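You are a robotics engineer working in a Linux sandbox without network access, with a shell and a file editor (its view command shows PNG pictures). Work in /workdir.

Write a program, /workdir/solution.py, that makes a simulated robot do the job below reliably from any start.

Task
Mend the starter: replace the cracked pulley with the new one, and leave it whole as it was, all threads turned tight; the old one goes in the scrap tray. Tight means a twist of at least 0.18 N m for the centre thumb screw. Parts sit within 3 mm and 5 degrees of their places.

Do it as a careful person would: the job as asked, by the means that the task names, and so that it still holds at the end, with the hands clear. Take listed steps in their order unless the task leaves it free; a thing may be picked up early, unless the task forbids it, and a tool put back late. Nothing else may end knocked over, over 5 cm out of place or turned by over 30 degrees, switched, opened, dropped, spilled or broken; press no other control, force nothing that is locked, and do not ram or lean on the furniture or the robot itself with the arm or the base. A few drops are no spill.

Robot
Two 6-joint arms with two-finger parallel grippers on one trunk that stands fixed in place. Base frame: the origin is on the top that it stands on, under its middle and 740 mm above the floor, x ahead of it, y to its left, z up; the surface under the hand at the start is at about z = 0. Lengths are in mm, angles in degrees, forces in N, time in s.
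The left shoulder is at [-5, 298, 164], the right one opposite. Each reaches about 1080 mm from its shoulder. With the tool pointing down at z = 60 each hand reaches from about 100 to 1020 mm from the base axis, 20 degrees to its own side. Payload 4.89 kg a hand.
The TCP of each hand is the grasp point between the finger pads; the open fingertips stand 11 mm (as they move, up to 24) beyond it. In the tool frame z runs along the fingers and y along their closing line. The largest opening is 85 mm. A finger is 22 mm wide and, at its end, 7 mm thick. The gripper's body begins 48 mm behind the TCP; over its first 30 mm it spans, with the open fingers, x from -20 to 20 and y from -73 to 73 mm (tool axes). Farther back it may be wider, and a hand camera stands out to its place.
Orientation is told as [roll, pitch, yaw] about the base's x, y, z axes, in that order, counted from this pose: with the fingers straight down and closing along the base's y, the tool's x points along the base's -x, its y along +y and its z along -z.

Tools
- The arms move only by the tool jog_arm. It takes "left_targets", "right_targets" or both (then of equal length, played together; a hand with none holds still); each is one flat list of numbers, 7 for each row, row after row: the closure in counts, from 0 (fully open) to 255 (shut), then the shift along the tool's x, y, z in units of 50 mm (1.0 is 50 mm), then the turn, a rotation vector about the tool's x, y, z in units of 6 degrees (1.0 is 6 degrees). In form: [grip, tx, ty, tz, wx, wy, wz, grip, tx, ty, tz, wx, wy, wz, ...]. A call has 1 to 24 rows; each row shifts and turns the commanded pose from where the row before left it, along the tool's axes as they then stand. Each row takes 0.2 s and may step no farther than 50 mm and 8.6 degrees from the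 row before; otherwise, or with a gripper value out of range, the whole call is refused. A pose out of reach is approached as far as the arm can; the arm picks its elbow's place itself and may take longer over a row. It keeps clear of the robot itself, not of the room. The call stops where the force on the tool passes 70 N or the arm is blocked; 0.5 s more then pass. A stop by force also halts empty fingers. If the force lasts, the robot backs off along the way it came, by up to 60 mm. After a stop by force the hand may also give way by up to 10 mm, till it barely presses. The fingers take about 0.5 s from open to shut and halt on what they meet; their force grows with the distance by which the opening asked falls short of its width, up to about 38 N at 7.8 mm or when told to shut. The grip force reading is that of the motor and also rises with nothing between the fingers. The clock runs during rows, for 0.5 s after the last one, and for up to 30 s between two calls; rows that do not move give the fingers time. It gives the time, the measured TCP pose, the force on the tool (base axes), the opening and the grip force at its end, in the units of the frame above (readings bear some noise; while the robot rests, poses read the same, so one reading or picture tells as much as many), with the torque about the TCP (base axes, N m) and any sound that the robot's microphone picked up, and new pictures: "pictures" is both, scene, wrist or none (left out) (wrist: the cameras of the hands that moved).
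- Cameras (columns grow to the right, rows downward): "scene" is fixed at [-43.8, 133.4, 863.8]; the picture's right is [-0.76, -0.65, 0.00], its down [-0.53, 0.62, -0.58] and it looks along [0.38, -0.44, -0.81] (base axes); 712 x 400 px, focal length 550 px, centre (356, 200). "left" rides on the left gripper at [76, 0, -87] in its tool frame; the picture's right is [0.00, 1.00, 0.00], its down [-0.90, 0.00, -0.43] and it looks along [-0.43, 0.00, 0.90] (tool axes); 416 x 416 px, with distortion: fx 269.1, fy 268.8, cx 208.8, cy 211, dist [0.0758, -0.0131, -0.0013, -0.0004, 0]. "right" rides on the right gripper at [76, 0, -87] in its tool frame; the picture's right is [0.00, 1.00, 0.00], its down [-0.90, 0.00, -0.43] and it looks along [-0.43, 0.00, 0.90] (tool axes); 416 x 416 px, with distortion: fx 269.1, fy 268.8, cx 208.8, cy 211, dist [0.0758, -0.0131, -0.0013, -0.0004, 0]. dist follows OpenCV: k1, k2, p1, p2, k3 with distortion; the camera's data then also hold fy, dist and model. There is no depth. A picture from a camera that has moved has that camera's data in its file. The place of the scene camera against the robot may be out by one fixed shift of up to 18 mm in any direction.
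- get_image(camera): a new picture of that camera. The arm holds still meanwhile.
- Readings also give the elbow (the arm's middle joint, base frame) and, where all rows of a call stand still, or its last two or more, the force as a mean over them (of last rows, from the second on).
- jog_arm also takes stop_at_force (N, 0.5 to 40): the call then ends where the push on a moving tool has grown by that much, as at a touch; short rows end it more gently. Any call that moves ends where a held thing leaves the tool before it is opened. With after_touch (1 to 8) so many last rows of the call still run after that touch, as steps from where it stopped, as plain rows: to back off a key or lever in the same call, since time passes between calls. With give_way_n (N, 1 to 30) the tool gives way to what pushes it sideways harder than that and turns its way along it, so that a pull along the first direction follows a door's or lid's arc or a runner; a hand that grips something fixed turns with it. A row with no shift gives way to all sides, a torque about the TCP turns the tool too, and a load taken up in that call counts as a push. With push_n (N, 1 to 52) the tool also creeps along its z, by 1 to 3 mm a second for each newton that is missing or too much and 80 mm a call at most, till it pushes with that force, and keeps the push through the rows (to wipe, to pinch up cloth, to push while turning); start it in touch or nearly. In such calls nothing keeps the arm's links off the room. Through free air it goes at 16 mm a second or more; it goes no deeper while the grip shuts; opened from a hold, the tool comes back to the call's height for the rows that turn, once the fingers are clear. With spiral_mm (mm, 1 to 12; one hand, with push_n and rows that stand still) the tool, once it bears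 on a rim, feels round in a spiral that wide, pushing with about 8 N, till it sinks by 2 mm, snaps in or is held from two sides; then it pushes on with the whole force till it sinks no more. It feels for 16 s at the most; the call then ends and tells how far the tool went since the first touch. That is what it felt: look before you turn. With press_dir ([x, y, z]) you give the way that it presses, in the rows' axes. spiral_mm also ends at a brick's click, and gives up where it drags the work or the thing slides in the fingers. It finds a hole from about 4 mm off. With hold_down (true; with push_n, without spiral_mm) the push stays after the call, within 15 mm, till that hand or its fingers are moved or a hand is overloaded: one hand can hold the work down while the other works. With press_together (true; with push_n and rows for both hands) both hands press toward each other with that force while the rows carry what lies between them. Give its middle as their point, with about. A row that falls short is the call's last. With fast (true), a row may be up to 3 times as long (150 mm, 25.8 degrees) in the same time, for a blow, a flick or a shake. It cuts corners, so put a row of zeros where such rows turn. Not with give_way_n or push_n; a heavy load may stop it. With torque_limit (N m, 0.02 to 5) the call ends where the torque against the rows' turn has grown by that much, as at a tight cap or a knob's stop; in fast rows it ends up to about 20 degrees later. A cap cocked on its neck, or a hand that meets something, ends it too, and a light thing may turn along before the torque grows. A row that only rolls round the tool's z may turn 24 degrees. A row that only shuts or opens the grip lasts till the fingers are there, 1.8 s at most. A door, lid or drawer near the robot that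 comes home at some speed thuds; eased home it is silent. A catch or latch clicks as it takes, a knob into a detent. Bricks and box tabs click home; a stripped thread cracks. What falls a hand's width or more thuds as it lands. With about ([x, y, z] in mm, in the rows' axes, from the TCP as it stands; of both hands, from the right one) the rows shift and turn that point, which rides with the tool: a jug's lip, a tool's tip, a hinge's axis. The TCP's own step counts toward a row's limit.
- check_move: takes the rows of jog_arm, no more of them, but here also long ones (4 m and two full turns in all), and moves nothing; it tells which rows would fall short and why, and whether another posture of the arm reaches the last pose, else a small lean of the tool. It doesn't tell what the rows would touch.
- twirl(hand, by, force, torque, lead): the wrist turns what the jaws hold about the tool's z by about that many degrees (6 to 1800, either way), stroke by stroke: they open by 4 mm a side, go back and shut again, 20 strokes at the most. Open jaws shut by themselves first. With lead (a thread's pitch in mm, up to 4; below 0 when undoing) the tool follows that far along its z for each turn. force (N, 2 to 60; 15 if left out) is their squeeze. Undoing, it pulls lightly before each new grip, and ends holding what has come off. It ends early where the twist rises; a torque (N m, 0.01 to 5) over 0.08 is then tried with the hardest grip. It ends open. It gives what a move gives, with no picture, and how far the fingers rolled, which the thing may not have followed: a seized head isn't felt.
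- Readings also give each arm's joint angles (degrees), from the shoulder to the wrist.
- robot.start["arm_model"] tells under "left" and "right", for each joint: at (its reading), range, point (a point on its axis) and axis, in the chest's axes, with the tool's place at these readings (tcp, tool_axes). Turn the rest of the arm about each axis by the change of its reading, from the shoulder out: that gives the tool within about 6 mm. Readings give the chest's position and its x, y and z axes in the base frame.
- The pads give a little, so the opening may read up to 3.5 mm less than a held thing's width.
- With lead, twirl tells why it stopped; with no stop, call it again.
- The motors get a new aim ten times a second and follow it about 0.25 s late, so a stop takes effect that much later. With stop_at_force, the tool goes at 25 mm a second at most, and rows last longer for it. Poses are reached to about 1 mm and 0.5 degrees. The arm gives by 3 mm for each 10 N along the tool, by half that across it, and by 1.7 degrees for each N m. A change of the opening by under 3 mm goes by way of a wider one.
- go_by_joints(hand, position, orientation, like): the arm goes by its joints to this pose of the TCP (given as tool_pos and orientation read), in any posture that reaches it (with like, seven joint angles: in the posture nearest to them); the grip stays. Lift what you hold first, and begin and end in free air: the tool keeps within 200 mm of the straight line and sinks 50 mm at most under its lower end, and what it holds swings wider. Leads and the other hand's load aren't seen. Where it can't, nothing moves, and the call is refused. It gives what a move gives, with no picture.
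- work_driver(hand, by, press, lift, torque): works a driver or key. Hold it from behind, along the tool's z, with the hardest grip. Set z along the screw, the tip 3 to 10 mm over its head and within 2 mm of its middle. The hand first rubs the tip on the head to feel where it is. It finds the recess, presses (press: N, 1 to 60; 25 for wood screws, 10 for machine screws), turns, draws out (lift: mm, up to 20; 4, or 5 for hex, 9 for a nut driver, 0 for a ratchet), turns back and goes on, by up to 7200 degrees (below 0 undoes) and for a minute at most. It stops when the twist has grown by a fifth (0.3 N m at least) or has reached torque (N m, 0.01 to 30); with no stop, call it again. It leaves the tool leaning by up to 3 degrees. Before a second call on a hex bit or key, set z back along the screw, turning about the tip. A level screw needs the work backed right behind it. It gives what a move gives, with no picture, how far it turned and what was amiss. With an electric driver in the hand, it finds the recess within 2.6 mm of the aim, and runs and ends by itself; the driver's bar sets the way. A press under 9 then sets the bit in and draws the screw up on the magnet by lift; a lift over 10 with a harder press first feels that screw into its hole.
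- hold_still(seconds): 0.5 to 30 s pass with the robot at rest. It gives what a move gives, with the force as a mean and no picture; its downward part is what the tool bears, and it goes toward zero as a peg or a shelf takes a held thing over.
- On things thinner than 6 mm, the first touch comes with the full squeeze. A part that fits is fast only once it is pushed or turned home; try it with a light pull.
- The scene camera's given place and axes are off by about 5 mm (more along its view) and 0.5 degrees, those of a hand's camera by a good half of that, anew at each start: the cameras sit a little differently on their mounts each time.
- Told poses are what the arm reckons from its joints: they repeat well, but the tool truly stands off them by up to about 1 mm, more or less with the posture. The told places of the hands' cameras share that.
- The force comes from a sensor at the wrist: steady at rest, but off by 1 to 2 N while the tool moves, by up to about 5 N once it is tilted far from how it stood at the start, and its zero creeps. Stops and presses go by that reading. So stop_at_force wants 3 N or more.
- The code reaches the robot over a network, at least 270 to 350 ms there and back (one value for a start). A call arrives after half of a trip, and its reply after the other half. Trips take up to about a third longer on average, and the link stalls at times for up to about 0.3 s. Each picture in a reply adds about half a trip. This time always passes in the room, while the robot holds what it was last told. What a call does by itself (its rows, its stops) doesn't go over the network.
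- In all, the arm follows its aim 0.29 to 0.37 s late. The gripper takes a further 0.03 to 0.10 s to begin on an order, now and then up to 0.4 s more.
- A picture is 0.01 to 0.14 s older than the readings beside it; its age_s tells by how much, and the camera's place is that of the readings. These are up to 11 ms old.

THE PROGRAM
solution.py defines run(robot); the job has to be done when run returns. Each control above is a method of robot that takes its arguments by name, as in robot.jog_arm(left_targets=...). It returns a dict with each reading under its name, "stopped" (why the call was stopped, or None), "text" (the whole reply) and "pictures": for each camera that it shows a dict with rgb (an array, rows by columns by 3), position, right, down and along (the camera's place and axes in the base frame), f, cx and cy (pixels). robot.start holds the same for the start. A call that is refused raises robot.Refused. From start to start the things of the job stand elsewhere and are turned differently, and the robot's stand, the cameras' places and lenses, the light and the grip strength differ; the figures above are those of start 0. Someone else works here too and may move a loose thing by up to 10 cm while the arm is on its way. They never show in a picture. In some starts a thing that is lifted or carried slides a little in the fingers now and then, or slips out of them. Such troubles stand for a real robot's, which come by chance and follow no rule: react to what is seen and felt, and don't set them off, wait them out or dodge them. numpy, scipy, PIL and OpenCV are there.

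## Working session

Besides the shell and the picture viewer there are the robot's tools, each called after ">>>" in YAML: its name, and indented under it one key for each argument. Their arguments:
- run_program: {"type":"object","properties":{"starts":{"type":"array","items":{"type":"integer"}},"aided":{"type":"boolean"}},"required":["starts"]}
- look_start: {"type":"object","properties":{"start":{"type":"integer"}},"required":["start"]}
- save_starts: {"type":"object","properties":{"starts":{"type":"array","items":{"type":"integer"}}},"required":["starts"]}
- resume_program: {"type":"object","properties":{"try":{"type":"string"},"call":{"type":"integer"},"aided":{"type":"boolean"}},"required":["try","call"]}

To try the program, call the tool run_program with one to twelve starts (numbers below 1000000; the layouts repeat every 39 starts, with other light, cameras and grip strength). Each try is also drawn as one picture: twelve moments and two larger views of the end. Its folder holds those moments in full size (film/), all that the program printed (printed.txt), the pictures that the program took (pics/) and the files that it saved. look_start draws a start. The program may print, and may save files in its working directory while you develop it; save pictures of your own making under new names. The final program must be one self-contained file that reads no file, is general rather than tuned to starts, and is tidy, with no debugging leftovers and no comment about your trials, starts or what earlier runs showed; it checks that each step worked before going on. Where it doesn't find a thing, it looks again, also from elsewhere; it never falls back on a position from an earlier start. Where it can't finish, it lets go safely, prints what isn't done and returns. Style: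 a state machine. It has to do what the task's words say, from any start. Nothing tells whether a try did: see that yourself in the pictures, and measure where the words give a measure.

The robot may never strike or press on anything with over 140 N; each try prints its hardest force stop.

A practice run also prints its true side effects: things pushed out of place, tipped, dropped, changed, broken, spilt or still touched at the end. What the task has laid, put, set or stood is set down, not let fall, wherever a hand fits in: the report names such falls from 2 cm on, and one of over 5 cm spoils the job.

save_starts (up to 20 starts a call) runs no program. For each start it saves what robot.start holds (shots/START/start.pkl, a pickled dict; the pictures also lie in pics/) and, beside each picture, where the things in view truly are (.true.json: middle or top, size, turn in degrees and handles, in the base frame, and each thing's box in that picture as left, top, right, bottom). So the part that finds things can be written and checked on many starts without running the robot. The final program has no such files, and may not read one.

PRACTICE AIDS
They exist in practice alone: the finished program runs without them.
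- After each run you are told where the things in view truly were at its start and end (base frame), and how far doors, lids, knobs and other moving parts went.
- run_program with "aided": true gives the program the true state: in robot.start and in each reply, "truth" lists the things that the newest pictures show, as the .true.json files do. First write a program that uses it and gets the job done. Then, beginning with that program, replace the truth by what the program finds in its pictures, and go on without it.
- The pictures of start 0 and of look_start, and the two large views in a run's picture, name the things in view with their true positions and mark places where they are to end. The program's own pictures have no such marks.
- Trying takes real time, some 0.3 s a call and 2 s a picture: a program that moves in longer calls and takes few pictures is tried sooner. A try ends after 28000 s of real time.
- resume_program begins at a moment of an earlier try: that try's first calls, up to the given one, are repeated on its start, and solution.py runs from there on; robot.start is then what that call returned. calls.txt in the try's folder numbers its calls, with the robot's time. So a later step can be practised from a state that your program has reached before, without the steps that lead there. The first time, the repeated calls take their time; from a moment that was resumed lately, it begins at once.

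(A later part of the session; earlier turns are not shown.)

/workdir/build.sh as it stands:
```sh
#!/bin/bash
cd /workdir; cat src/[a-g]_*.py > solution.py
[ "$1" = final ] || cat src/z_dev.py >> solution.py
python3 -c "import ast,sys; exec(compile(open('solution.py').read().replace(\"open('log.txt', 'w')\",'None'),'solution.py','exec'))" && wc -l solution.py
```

```bash
cd /workdir && ./build.sh && wc -l src/*.py && cat src/a_head.py src/b_models.py
```

```text
1316 solution.py
   74 src/a_head.py
  132 src/b_models.py
  235 src/c_vision.py
  154 src/d_arm.py
   89 src/e_room.py
  330 src/f_skills.py
  227 src/g_job.py
   75 src/z_dev.py
 1316 total
"""Mend the recoil starter: swap the cracked pulley for the new one and close it up again.

The left arm does the work on the starter, the right arm takes the old pulley to the scrap tray.
Everything is found by fitting the parts' outlines to the pictures of the hand cameras.
Lengths are in mm, angles in degrees, forces in N.
"""
import math
import re
from dataclasses import dataclass
from itertools import islice

import cv2
import numpy as np
from scipy.ndimage import gaussian_filter1d, maximum_filter1d
from scipy.spatial.transform import Rotation


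class Trouble(Exception):
    """A step has not worked and cannot be put right where it happened."""


# ---------------------------------------------------------------- geometry

def pose(position=(0, 0, 0), yaw=0.0):
    """The 4 x 4 pose of something upright."""
    out = np.eye(4)
    out[:3, :3] = Rotation.from_euler('z', yaw, degrees=True).as_matrix()
    out[:3, 3] = position
    return out


def nudged(frame, change):
    """A pose shifted along, and turned about, its own axes."""
    step = np.eye(4)
    step[:3, :3] = Rotation.from_rotvec(np.radians(change[3:6])).as_matrix()
    step[:3, 3] = change[:3]
    return frame @ step


def carried_by(frame, points):
    return np.asarray(points, float) @ frame[:3, :3].T + frame[:3, 3]


def yaw_of(frame):
    return math.degrees(math.atan2(frame[1, 0] - frame[0, 1], frame[0, 0] + frame[1, 1]))


def tilt_of(frame):
    return math.degrees(math.acos(min(1.0, frame[2, 2])))


def wrapped(angle, period=360.0):
    return (angle + period / 2) % period - period / 2


def heading(angle):
    return np.array([math.cos(math.radians(angle)), math.sin(math.radians(angle)), 0.0])


def gap(a, b):
    """The level distance between two points."""
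    return math.hypot(a[0] - b[0], a[1] - b[1])


def taut_line(x, y):
    """The indices of the points on which a string rests that is stretched over them all."""
    corners = []
    for i in range(len(x)):
        while len(corners) > 1 and y[corners[-1]] <= np.interp(x[corners[-1]], x[[corners[-2], i]], y[[corners[-2], i]]) + 1e-6:
            corners.pop()
        corners.append(i)
    return corners


# ---------------------------------------------------------------- the parts

# Colours are measured against the bench's own colour.  An edge is known by the mix of
# red, green and blue in which the material stands out from what lies beside it.
BLUE, RED, BROWN, BRASS = (-1, 0, 1), (1, -1, 0), (1, 0, -1), (1, 0, -0.6)
WHITE, LIGHT, DARK = (0.6, 0, 0.4), (0.4, 0.4, 0.2), (-0.4, -0.4, -0.2)

# An edge shows always, only where its wall faces the camera, or only where it faces away.
ALWAYS, FACING, AVERTED = 0, 1, -1


def edge_rows(points, normals, colour, shows):
    """One row for each sample of an edge: point, normal out of the material, colour, showing."""
    return np.hstack([points, normals, np.tile([*colour, shows], (len(points), 1))])


def arc(radius, z, colour, shows=ALWAYS, centre=(0, 0), span=(0, 360), hole=False):
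    length = math.radians(span[1] - span[0]) * radius
    count = max(4, round(4.5 * math.sqrt(length * (span[1] - span[0]) / 360)))
    normals = np.array([heading(span[0] + (i + 0.5) / count * (span[1] - span[0])) for i in range(count)])
    return edge_rows(normals * radius + [centre[0], centre[1], z], -normals if hole else normals, colour, shows)


def sides(corners, z, colour, shows=ALWAYS, spacing=1.5):
    """Straight edges from corner to corner, the material being on their left."""
    rows = []
    for a, b in zip(np.array(corners[:-1], float), np.array(corners[1:], float)):
        length = np.linalg.norm(b - a)
        along = (b - a) / length
        steps = np.linspace(0.6 * spacing, length - 0.6 * spacing, max(2, round(length / spacing)))
        points = np.column_stack([a + steps[:, None] * along, np.full(len(steps), z)])
        rows.append(edge_rows(points, np.tile([along[1], -along[0], 0], (len(steps), 1)), colour, shows))
    return np.vstack(rows)


def box(x, y):
    return [(x, y), (-x, y), (-x, -y), (x, -y), (x, y)]


@dataclass
class Grip:
    point: tuple        # where the TCP goes, in the part's frame
    turns: tuple        # the hand's possible yaws against the part
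    width: float
    opening: float      # before and after
    squeeze: float      # the opening asked while holding


@dataclass(eq=False)
class Part:
    """A thing of the job.  Its frame is at its foot, on its axis (a pawl's: on its hole)."""
    name: str
    edges: np.ndarray
    hue: str            # its colour class
    patch: tuple        # height, radius on which the hue is found, radius on which it is not
    period: float       # the turn after which it looks the same; 0 if round
    body: tuple         # (height, radius) of discs that together hide what it hides
    grip: Grip = None
    middle: tuple = (0, 0)

    @property
    def radius(self):
        return max(radius for _, radius in self.body) + math.hypot(*self.middle)

    @property
    def height(self):
        return self.body[-1][0]


def housing_edges():
    """The rim and the three lugs; the shaft's wings lie along x."""
    rows = []
    for angle in (-90, 30, 150):
        lug = 68.05 * heading(angle)
        rows += [arc(58.1, 22, BLUE, AVERTED, span=(angle + 12, angle + 108)),
                 arc(8.1, 22, BLUE, AVERTED, lug, (angle - 110, angle + 110)),
                 arc(2.55, 22, BLUE, ALWAYS, lug, hole=True)]
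    return np.vstack(rows)


def pulley_edges(colour):
    """The flange, and the bore with its slot along x."""
    rows = [arc(48, 13.1, colour, AVERTED, span=(a, a + 90)) for a in (0, 90, 180, 270)]
    for s in (1, -1):
        slot = s * np.array([(7.4, 3.05), (12.55, 3.05), (12.55, -3.05), (7.4, -3.05)])
        rows += [sides(slot, 22, LIGHT, spacing=1.0), arc(7.5, 22, LIGHT, span=(s * 90 - 55, s * 90 + 55), hole=True)]
    return np.vstack(rows)


def pawl_edges():
    outline = [(0, -6.15), (8.05, -5.63), (17.15, -8.92), (20, -5.9), (13.05, 2.57), (1.18, 5.85)]
    return np.vstack([sides(outline, 10, RED, AVERTED), arc(6, 10, RED, AVERTED, span=(80, 270)),
                      arc(2.8, 10.3, RED, hole=True)])


def plate_edges():
    return np.vstack([*(arc(25.1, z, BRASS, shows, span=(a, a + 180)) for z, shows in ((14, AVERTED), (5.3, FACING)) for a in (0, 180)),
                      arc(3.7, 7, LIGHT, hole=True)])


def screw_edges():
    return np.vstack([arc(12.5, z, DARK, shows, span=(a, a + 90))
                      for z, shows in ((31, AVERTED), (23, FACING)) for a in (0, 90, 180, 270)])


def stand_edges():
    return np.vstack([sides(box(30, 22), 20, BROWN, ALWAYS, 4), arc(3.5, 20, LIGHT, hole=True)])


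ANY_WAY = tuple(range(-180, 180, 15))
HUB_GRIP = Grip((0, 0, 35), ANY_WAY, 57, 72, 49)
PULLEY_BODY = ((0, 48), (13, 48), (22, 29), (32, 22))

HOUSING = Part('housing', housing_edges(), 'blue', (22, 56, 85), 120, ((22, 76), (42, 9)))
NEW_PULLEY = Part('new pulley', pulley_edges(WHITE), 'white', (13, 40, 62), 180, PULLEY_BODY, HUB_GRIP)
OLD_PULLEY = Part('cracked pulley', pulley_edges(BROWN), 'brown', (13, 40, 62), 180, PULLEY_BODY, HUB_GRIP)
PAWL = Part('pawl', pawl_edges(), 'red', (8, 3, 19), 360, ((0, 13), (10, 13)),
            Grip((7.0, -2.0, 26.5), (-106, 74), 26.5, 38, 21.5), (7, -2))
PLATE = Part('friction plate', plate_edges(), 'brass', (12, 19, 36), 0, ((5, 25), (14, 25)), Grip((0, 0, 26.5), ANY_WAY, 50, 64, 43))
SCREW = Part('thumb screw', screw_edges(), 'black', (27, 7, 24), 0, ((0, 3), (6, 3), (12, 6), (23, 13), (31, 13)),
             Grip((0, 0, 40.5), ANY_WAY, 26, 36, 19))
STAND = Part('screw stand', stand_edges(), 'brown', (20, 15, 50), 180, ((20, 38),))
TRAY = Part('scrap tray', sides(box(75, 75), 28, RED, AVERTED, 8), 'red', (16, 62, 120), 90, ((28, 106),))

MAT_TOP = 3.0
PULLEY_SEAT, PLATE_SEAT = 9.0, 37.0     # heights over the housing's foot
SCREW_HOME, THREAD_START = 32.0, 38.0
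THREAD_PITCH = 1.0
FULL_TRAVEL = 360 * (THREAD_START - SCREW_HOME) / THREAD_PITCH
PINS = (pose((0, 19, 22), 0), pose((0, -19, 22), 180))      # where the pawls sit on a pulley
```

```bash
cd /workdir && cat src/c_vision.py src/d_arm.py
```

```text
# ---------------------------------------------------------------- seeing

def fingertip_depth(width):
    """How far the fingertips stand beyond the TCP at an opening."""
    return float(np.interp(width, [0, 18, 26, 41, 55, 68, 85], [24.6, 24.8, 24.3, 22.9, 20.4, 17.2, 11.3]))


def bench_colour(rgb):
    """The middle colour of a picture's green pixels."""
    rgb = rgb.reshape(-1, 3).astype(float)
    green = rgb[(rgb[:, 1] > 1.015 * np.maximum(rgb[:, 0], rgb[:, 2])) & (rgb[:, 1] > 60)]
    green = green if len(green) > 2000 else rgb
    return np.median(green / (green[:, 1:2] + 1), axis=0) * np.median(green[:, 1])


def camera_frame(picture):
    frame = pose(picture['position'])
    u, _, vt = np.linalg.svd(np.array([picture['right'], picture['down'], picture['along']]).T)
    frame[:3, :3] = u @ vt
    return frame


class View:
    """A picture of a hand camera, with the hand as it stood.

    `mount` is the correction of the camera's told place, `held` the part in the fingers and its pose.
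    """

    def __init__(self, picture, bench, mount, hand, width, held=None):
        self.lens = (picture['f'], picture.get('fy', picture['f']), picture['cx'], picture['cy'])
        self.dist = picture.get('dist', np.zeros(5))
        self.image = ((picture['rgb'] + 3.0) / bench).astype(np.float32)
        self.told = camera_frame(picture)
        self.camera = nudged(self.told, mount)
        self.hand, self.width, self.held = hand, width, held

    def project(self, points, camera=None):
        camera = self.camera if camera is None else camera
        local = (points - camera[:3, 3]) @ camera[:3, :3]
        depth = np.maximum(local[..., 2], 1.0)
        x, y = np.clip(local[..., 0] / depth, -1.5, 1.5), np.clip(local[..., 1] / depth, -1.5, 1.5)
        k1, k2, p1, p2, k3 = self.dist
        r2 = x * x + y * y
        gain = 1 + r2 * (k1 + r2 * (k2 + r2 * k3))
        fx, fy, cx, cy = self.lens
        return np.stack([fx * (x * gain + 2 * p1 * x * y + p2 * (r2 + 2 * x * x)) + cx,
                         fy * (y * gain + p1 * (r2 + 2 * y * y) + 2 * p2 * x * y) + cy], axis=-1)

    def sample(self, pixels, image=None):
        """The picture's values at an array (rows x columns x 2) of pixel positions."""
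        return cv2.remap(self.image if image is None else image, pixels.astype(np.float32), None,
                         cv2.INTER_LINEAR, borderMode=cv2.BORDER_REPLICATE)

    def sees(self, points, past_load=True):
        """Which points lie in the picture, hidden neither by the gripper nor by what it holds."""
        pixels = self.project(points)
        rows, columns = self.image.shape[:2]
        clear = ((pixels > 2) & (pixels < [columns - 3, rows - 3])).all(axis=-1)
        to_hand = np.linalg.inv(self.hand)
        eye, local = carried_by(to_hand, self.camera[:3, 3]), carried_by(to_hand, points)
        tip = -fingertip_depth(self.width) - 1.5
        for x in (-20, -12, 0, 12):
            share = (x - eye[0]) / np.maximum(local[..., 0] - eye[0], 1e-6)
            y, z = np.abs(eye[1] + share * (local[..., 1] - eye[1])), eye[2] + share * (local[..., 2] - eye[2])
            finger = (z > (tip if x > -20 else tip + 36)) & (y > self.width / 2 - 2.5) & (y < self.width / 2 + 11 + 0.8 * (z - tip - 8).clip(0))
            clear &= ~((share < 1) & (finger | (z > 36)))
        if self.held is not None and past_load:
            part, frame = self.held
            for z, radius in part.body:
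                middle = carried_by(frame, [*part.middle, z])
                share = (middle[2] - self.camera[2, 3]) / (points[..., 2] - self.camera[2, 3])
                crossing = self.camera[:2, 3] + share[..., None] * (points[..., :2] - self.camera[:2, 3])
                clear &= (share > 1) | (np.linalg.norm(crossing - middle[:2], axis=-1) > radius + 1.5)
        return clear

    def hue(self, name):
        """A picture of how surely each pixel is of a colour class, from 0 to 1."""
        red, green, blue = np.moveaxis(np.log(cv2.GaussianBlur(self.image, (0, 0), 0.8)), -1, 0)
        u, v = red - green, blue - green
        margins = {
            'bench': lambda: np.minimum(0.5 + (0.1 - np.hypot(u, v)) / 0.06, (green + 1.0) / 0.3),
            'blue': lambda: (v - u - 0.2) / 0.3,
            'red': lambda: (u + 0.3 * v - 0.6) / 0.3,
            'brown': lambda: np.minimum((u - v - 0.25) / 0.2, (0.85 - u) / 0.2),
            'brass': lambda: np.minimum(np.maximum((u - v - 0.2) / 0.2, (green - 0.3) / 0.1), (0.6 - u) / 0.2),
            'white': lambda: np.minimum(np.minimum((u + v - 0.06) / 0.1, (0.35 - np.abs(u - v)) / 0.1), (green + 0.45) / 0.3),
            'black': lambda: (-0.45 - np.maximum(red, blue)) / 0.25,
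        }
        return margins[name]().clip(0, 1)

    def plan(self, name, grid, z):
        """A colour class laid out on a level grid of points, and where that grid is seen."""
        points = np.dstack([grid, np.full(grid.shape[:2], float(z))])
        seen = self.sees(points)
        return self.sample(self.project(points), self.hue(name)) * seen, seen

    def showing(self, part, frame):
        """The rows of a part's edges that should show, were it at that pose."""
        points = carried_by(frame, part.edges[:, :3])
        facing = ((self.camera[:3, 3] - points) * (part.edges[:, 3:6] @ frame[:3, :3].T)).sum(axis=1)
        in_hand = self.held is not None and self.held[0] is part and gap(self.held[1][:3, 3], frame[:3, 3]) < 25 \
            and abs(self.held[1][2, 3] - frame[2, 3]) < 15
        return part.edges[(facing * part.edges[:, 9] >= 0) & self.sees(points, not in_hand)]

    def edges_near(self, rows, frame, reach):
        """For each edge sample: the nearby pixel where the picture has such an edge, its normal, its strength."""
        points, normals = carried_by(frame, rows[:, :3]), rows[:, 3:6] @ frame[:3, :3].T
        pixels = self.project(points)
        along = self.project(points + 0.1 * np.cross(frame[:3, 2], normals)) - pixels
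        across = along[:, ::-1] * [1, -1] / np.linalg.norm(along, axis=1, keepdims=True)
        across *= np.sign(((self.project(points + 0.1 * normals) - pixels) * across).sum(axis=1, keepdims=True))
        offsets = np.arange(-reach - 2, reach + 2.01, 0.25)
        profile = (self.sample(pixels[:, None] + offsets[:, None] * across[:, None]) * rows[:, None, 6:9]).sum(axis=2)
        slope = -4 * gaussian_filter1d(profile, 2.5, axis=1, order=1)
        before, at, after = slope[:, 7:-9], slope[:, 8:-8], slope[:, 9:-7]
        peaks = at * (at >= before) * (at > after)
        best = (np.arange(len(rows)), (peaks * np.exp(-0.7 * (offsets[8:-8] / reach) ** 2)).argmax(axis=1))
        curve = np.minimum(before[best] - 2 * at[best] + after[best], -1e-9)
        found = offsets[8:-8][best[1]] + 0.25 * np.clip(0.5 * (before[best] - after[best]) / curve, -1, 1)
        return pixels + found[:, None] * across, across, peaks[best]


@dataclass
class Fit:
    frame: np.ndarray
    quality: float      # the share of the showing edge samples that are met in the pictures
    cover: float        # the share of all edge samples that show, in the best picture
    mount: np.ndarray


ON_A_SURFACE = (30, 30, 0.2, 0, 0, 30)
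AT_ANY_HEIGHT = (30, 30, 5, 0, 0, 30)
EDGE_STRENGTH = 0.035


def refine(views, part, frame, freedom=ON_A_SURFACE, axes=None, mount_freedom=(0,) * 6, reaches=(4, 3, 2, 2), seeds=None):
    """Least-squares fit of a part's edges to pictures.

    `freedom` is how far each of the six coordinates may be off, in the frame `axes`; `mount_freedom` is the same for
    the camera.
    """
    axes = frame if axes is None else axes
    rest = np.linalg.inv(axes) @ frame
    spread = np.array([*freedom, *mount_freedom], float)
    spread[5] *= part.period > 0
    free = np.flatnonzero(spread)
    state = np.zeros(12)
    cameras = [view.camera for view in views]

    def misses(values):
        at = nudged(axes, values[:6]) @ rest
        return np.concatenate([((view.project(carried_by(at, rows[:, :3]), nudged(camera, values[6:])) - pixels) * across).sum(axis=1)
                               for view, camera, rows, pixels, across, _ in matches])

    for reach in reaches:
        matches = []
        for view, camera, frame in zip(views, cameras, seeds or [nudged(axes, state[:6]) @ rest] * len(views)):
            view.camera = nudged(camera, state[6:])
            rows = view.showing(part, frame)
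            if len(rows):
                matches.append((view, camera, rows, *view.edges_near(rows, frame, reach)))
            view.camera = camera
        seeds = None
        if not matches:
            return Fit(frame, 0.0, 0.0, state[6:])
        strength = np.concatenate([match[5] for match in matches])
        for _ in range(3):
            miss = misses(state)
            slopes = np.column_stack([(misses(state + 0.01 * np.eye(12)[i]) - miss) / 0.01 for i in free])
            weight = (strength / EDGE_STRENGTH - 0.5).clip(0, 1) / (1 + (miss / max(0.2 * reach, 1.5 * np.median(np.abs(miss)))) ** 2) / 0.5 ** 2
            normal = slopes.T @ (weight[:, None] * slopes) + np.diag(spread[free] ** -2)
            state[free] -= np.linalg.solve(normal, slopes.T @ (weight * miss) + state[free] / spread[free] ** 2)
    met = (np.abs(misses(state)) < 0.9) & (strength > EDGE_STRENGTH)
    cover = max(len(match[2]) for match in matches) / len(part.edges)
    refine.last = (matches, misses(state), strength)
    return Fit(nudged(axes, state[:6]) @ rest, float(met.mean()), cover, state[6:])


def search(view, part, frame, shift, turn, step, turn_step):
    """The pose near `frame` at which the part's edges have the most contrast, by trying all on a grid."""
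    image = cv2.GaussianBlur(view.image, (0, 0), max(0.5, 0.4 * step * view.lens[0] / np.linalg.norm(view.camera[:3, 3] - frame[:3, 3])))
    offsets = np.arange(-round(shift / step), round(shift / step) + 1) * step
    shifts = np.array([(x, y, 0) for x in offsets for y in offsets])
    turns = np.arange(-round(turn / turn_step), round(turn / turn_step) + 1) * turn_step if part.period else [0]
    best, best_score = frame, -np.inf
    for angle in turns:
        turned = nudged(frame, [0, 0, 0, 0, 0, angle])
        rows = view.showing(part, turned)
        if len(rows) == 0:
            continue
        inside, outside = (view.sample(view.project(carried_by(turned, rows[:, :3] + side * rows[:, 3:6]) + shifts[:, None]), image)
                           for side in (-max(step, 1.0), max(step, 1.0)))
        score = ((inside - outside) * rows[:, 6:9]).sum(axis=2).clip(-0.1, 0.3).sum(axis=1) / (len(rows) + 5)
        if score.max() > best_score:
            best, best_score = pose(shifts[score.argmax()]) @ turned, score.max()
    return best


def level_grid(centre, half, step):
    offsets = np.arange(-half, half + step / 2, step)
    return np.dstack(np.meshgrid(centre[0] + offsets, centre[1] + offsets, indexing='ij'))


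def candidates(view, part, centre, half, z):
    """Places within `half` of a centre where a patch of the part's colour and size lies, the likeliest first."""
    height, inner, outer = part.patch
    step = min(3.0, inner / 2)
    grid = level_grid(centre, half + outer, step)
    hue, seen = view.plan(part.hue, grid, z + height)
    distance = np.linalg.norm(level_grid((0, 0), step * math.ceil(outer / step + 1), step), axis=2)

    def ring_mean(radius, least):
        ring = (np.abs(distance - radius) < step).astype(np.float32)
        total, count = (cv2.filter2D(a.astype(np.float32), -1, ring, borderType=cv2.BORDER_CONSTANT) for a in (hue, seen))
        return total / np.maximum(count, least * ring.sum())

    score = cv2.GaussianBlur(ring_mean(inner, 0.7) - ring_mean(outer, 0.3), (0, 0), 0.3 * (outer - inner) / step / 2)
    peaks = np.argwhere((score == cv2.dilate(score, np.ones((9, 9)))) & (score > 0.2))
    return [grid[i, j] for i, j in sorted(peaks, key=lambda ij: -score[ij[0], ij[1]])[:4]]


def match(view, part, frame, shift, turn, freedom=ON_A_SURFACE):
    """Fit a part that lies within a shift and a turn of a pose."""
    if shift > 3:
        frame = search(view, part, frame, shift, turn, 2.0, min(12.0, 180 / part.radius))
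        turn = turn if part.period == 180 else min(turn, 12)
    return refine([view], part, search(view, part, frame, 2.4, turn, 0.8, min(6.0, 120 / part.radius)), freedom)


def discover(view, part, centre, half, z, freedom=ON_A_SURFACE):
    """All fits of a part that stands at height z within `half` of a centre, the best first."""
    fits = [match(view, part, pose([x, y, z]), 10, part.period / 2, freedom) for x, y in candidates(view, part, centre, half, z)]
    return sorted(fits, key=lambda fit: -fit.quality * min(1.0, fit.cover / 0.5))


# ---------------------------------------------------------------- the arms

# The hand's frame is at the TCP, with z up while the fingers point down and the camera toward -x.
# A stance is that frame as [x, y, z, lean about x, lean about y, yaw], the yaw counted through whole turns.
TOOL_AXES = np.diag([-1.0, 1.0, -1.0])
FULL_OPENING = 85.2
WRIST_RANGE = 166.0
WRIST_OFFSET = 134.0    # of the wrist from the upright plane in which the arm bends
GIVE = 0.3          # mm for each newton along the tool


def stance(position, yaw):
    return np.array([*position, 0, 0, yaw], float)


def frame_of(st):
    return nudged(pose(st[:3], st[5]), [0, 0, 0, st[3], st[4], 0])


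def stance_of(frame, near_yaw):
    yaw = near_yaw + wrapped(yaw_of(frame) - near_yaw)
    lean = np.degrees(Rotation.from_matrix(pose(yaw=yaw)[:3, :3].T @ frame[:3, :3]).as_rotvec())
    return np.array([*frame[:3, 3], lean[0], lean[1], yaw])


def raised(st, height):
    return st + [0, 0, height, 0, 0, 0]


def turned(st, angle):
    return st + [0, 0, 0, 0, 0, angle]


class Arm:
    """One arm with its gripper and camera.  Rows are relative, so it keeps track of the commanded stance, `aim`."""

    def __init__(self, robot, side):
        self.robot, self.side = robot, side
        model = robot.start['arm_model'][side]
        self.base = np.array(model['point'][0]) + robot.start['chest position']
        self.wrist_sense = math.copysign(1, model['axis'][-1][2])
        self.read(robot.start)
        self.aim, self.landings, self.waiting = self.at.copy(), 1, []
        self.opening, self.load = FULL_OPENING, None
        self.bench, self.mount, self.calibrated = None, np.zeros(6), False
        self.camera_to_hand = np.linalg.inv(camera_frame(robot.start['pictures'][side])) @ self.frame

    def read(self, reply):
        self.frame = pose(reply[f'{self.side}_tool_pos'])
        self.frame[:3, :3] = Rotation.from_euler('xyz', reply[f'{self.side}_orientation'], degrees=True).as_matrix()
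        wrist = reply[f'{self.side}_joint angles'][-1]
        self.at = stance_of(self.frame, self.wrist_sense * wrist + self.bearing(self.frame[:3, 3]))
        self.force = np.array(reply[f'{self.side}_contact_force'], float)
        self.twist = float(reply[f'{self.side}_moment'][2])
        self.width = float(reply[f'{self.side}_width'])

    def bearing(self, point):
        return math.degrees(math.atan2(point[1] - self.base[1], point[0] - self.base[0]))

    def wrist_at(self, st):
        """About what the last joint would read at a stance."""
        return self.wrist_sense * (st[5] - self.bearing(st)) - math.degrees(math.asin(min(1.0, WRIST_OFFSET / gap(st, self.base))))

    def ways(self, frame):
        """The stances that give a frame, within the wrist's range."""
        nearest = stance_of(frame, self.at[5])
        return [st for st in (turned(nearest, a) for a in (-360, 0, 360)) if abs(self.wrist_at(st)) < WRIST_RANGE]

    def row(self, shift=(0, 0, 0), turn=(0, 0, 0)):
        return [round(255 * (1 - self.opening / FULL_OPENING)), *(TOOL_AXES @ shift / 50), *(TOOL_AXES @ turn / 6)]

    def rows(self, path, step, turn_step):
        """The rows that lead from the aim through a list of stances, leg by leg."""
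        legs = []
        for here, there in zip([self.aim, *path], path):
            count = math.ceil(max(np.linalg.norm((there - here)[:3]) / step, np.linalg.norm((there - here)[3:]) / turn_step))
            frames = [frame_of(here + (there - here) * i / max(count, 1)) for i in range(count + 1)]
            changes = [np.linalg.inv(a) @ b for a, b in zip(frames, frames[1:])]
            legs.append([self.row(c[:3, 3], np.degrees(Rotation.from_matrix(c[:3, :3]).as_rotvec())) for c in changes])
        return legs

    def reaches(self, path):
        """How many stances of a path the arm would get through."""
        step = 40.0
        while sum(map(len, legs := self.rows(path, step, min(step / 3, 100)))) > 24:
            step *= 1.3
        flat = [float(value) for leg in legs for row in leg for value in row]
        if not flat:
            return len(path)
        short = re.search(r'fall short: row (\d+)', self.robot.check_move(**{f'{self.side}_targets': flat})['text'])
        return int(np.searchsorted(np.cumsum([len(leg) for leg in legs]), int(short[1]))) if short else len(path)

    def play(self, rows, end, later=False, **options):
        """Send rows that end at a stance, or keep them for the next call.  Returns whether they ran to their end."""
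        self.waiting += rows
        self.aim = end.copy()
        whole = True
        while self.waiting and not later:
            rows, self.waiting = self.waiting[:24], self.waiting[24:]
            reply = self.robot.jog_arm(**{f'{self.side}_targets': [float(value) for row in rows for value in row]},
                                       pictures='none', **options)
            self.read(reply)
            if reply['stopped'] or 'out of reach' in reply['text']:
                whole, self.waiting, self.aim, self.landings = False, [], self.at.copy(), 1
        if self.load is not None and self.width < self.load.part.grip.width - 4:
            raise Dropped(self)
        return whole

    def move(self, *path, step=48.0, later=False, **options):
        """Go through stances.  Each free landing also tells a little about where the aim truly is."""
        force = self.force
        whole = self.play(sum(self.rows(path, step, 8.4), []) + [self.row()] * (not later), path[-1], later, **options)
        if whole and not later and np.linalg.norm(self.force - force) < 2:
            self.landings += 1
            self.aim += (self.at - self.aim) / min(self.landings, 4)
        return whole

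    def roll(self, angle, row_angle=23.0, before=0, after=0, **options):
        """Turn about the tool's own axis, with rows at rest before and after."""
        count = math.ceil(abs(angle) / row_angle)
        rows = [self.row()] * before + [self.row(turn=(0, 0, angle / max(count, 1)))] * count + [self.row()] * after
        whole = self.play(rows, stance_of(nudged(frame_of(self.aim), [0, 0, 0, 0, 0, angle]), self.aim[5] + angle), **options)
        if 'push_n' in options:
            self.aim[2] = self.at[2] - GIVE * options['push_n']
        return whole

    def rest(self):
        """Stand still for steady readings."""
        self.play([self.row()] * 3, self.aim)

    def open_to(self, opening, later=False):
        self.opening = opening
        self.play([self.row()], self.aim, later)

    def look(self):
        picture = self.robot.get_image(camera=self.side)['pictures'][self.side]
        self.frame = camera_frame(picture) @ self.camera_to_hand
        self.at = stance_of(self.frame, self.at[5])
        if self.bench is None:
            self.bench = bench_colour(picture['rgb'])
        held = None if self.load is None else (self.load.part, self.load.frame)
        return View(picture, self.bench, self.mount, self.frame, self.width, held)


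class Dropped(Trouble):
    """The thing has left the fingers."""

    def __init__(self, arm):
        super().__init__(f'the {arm.load.part.name} slipped out of the fingers')
        self.thing = arm.load
        self.thing.put(self.thing.frame)
        arm.load = None
```

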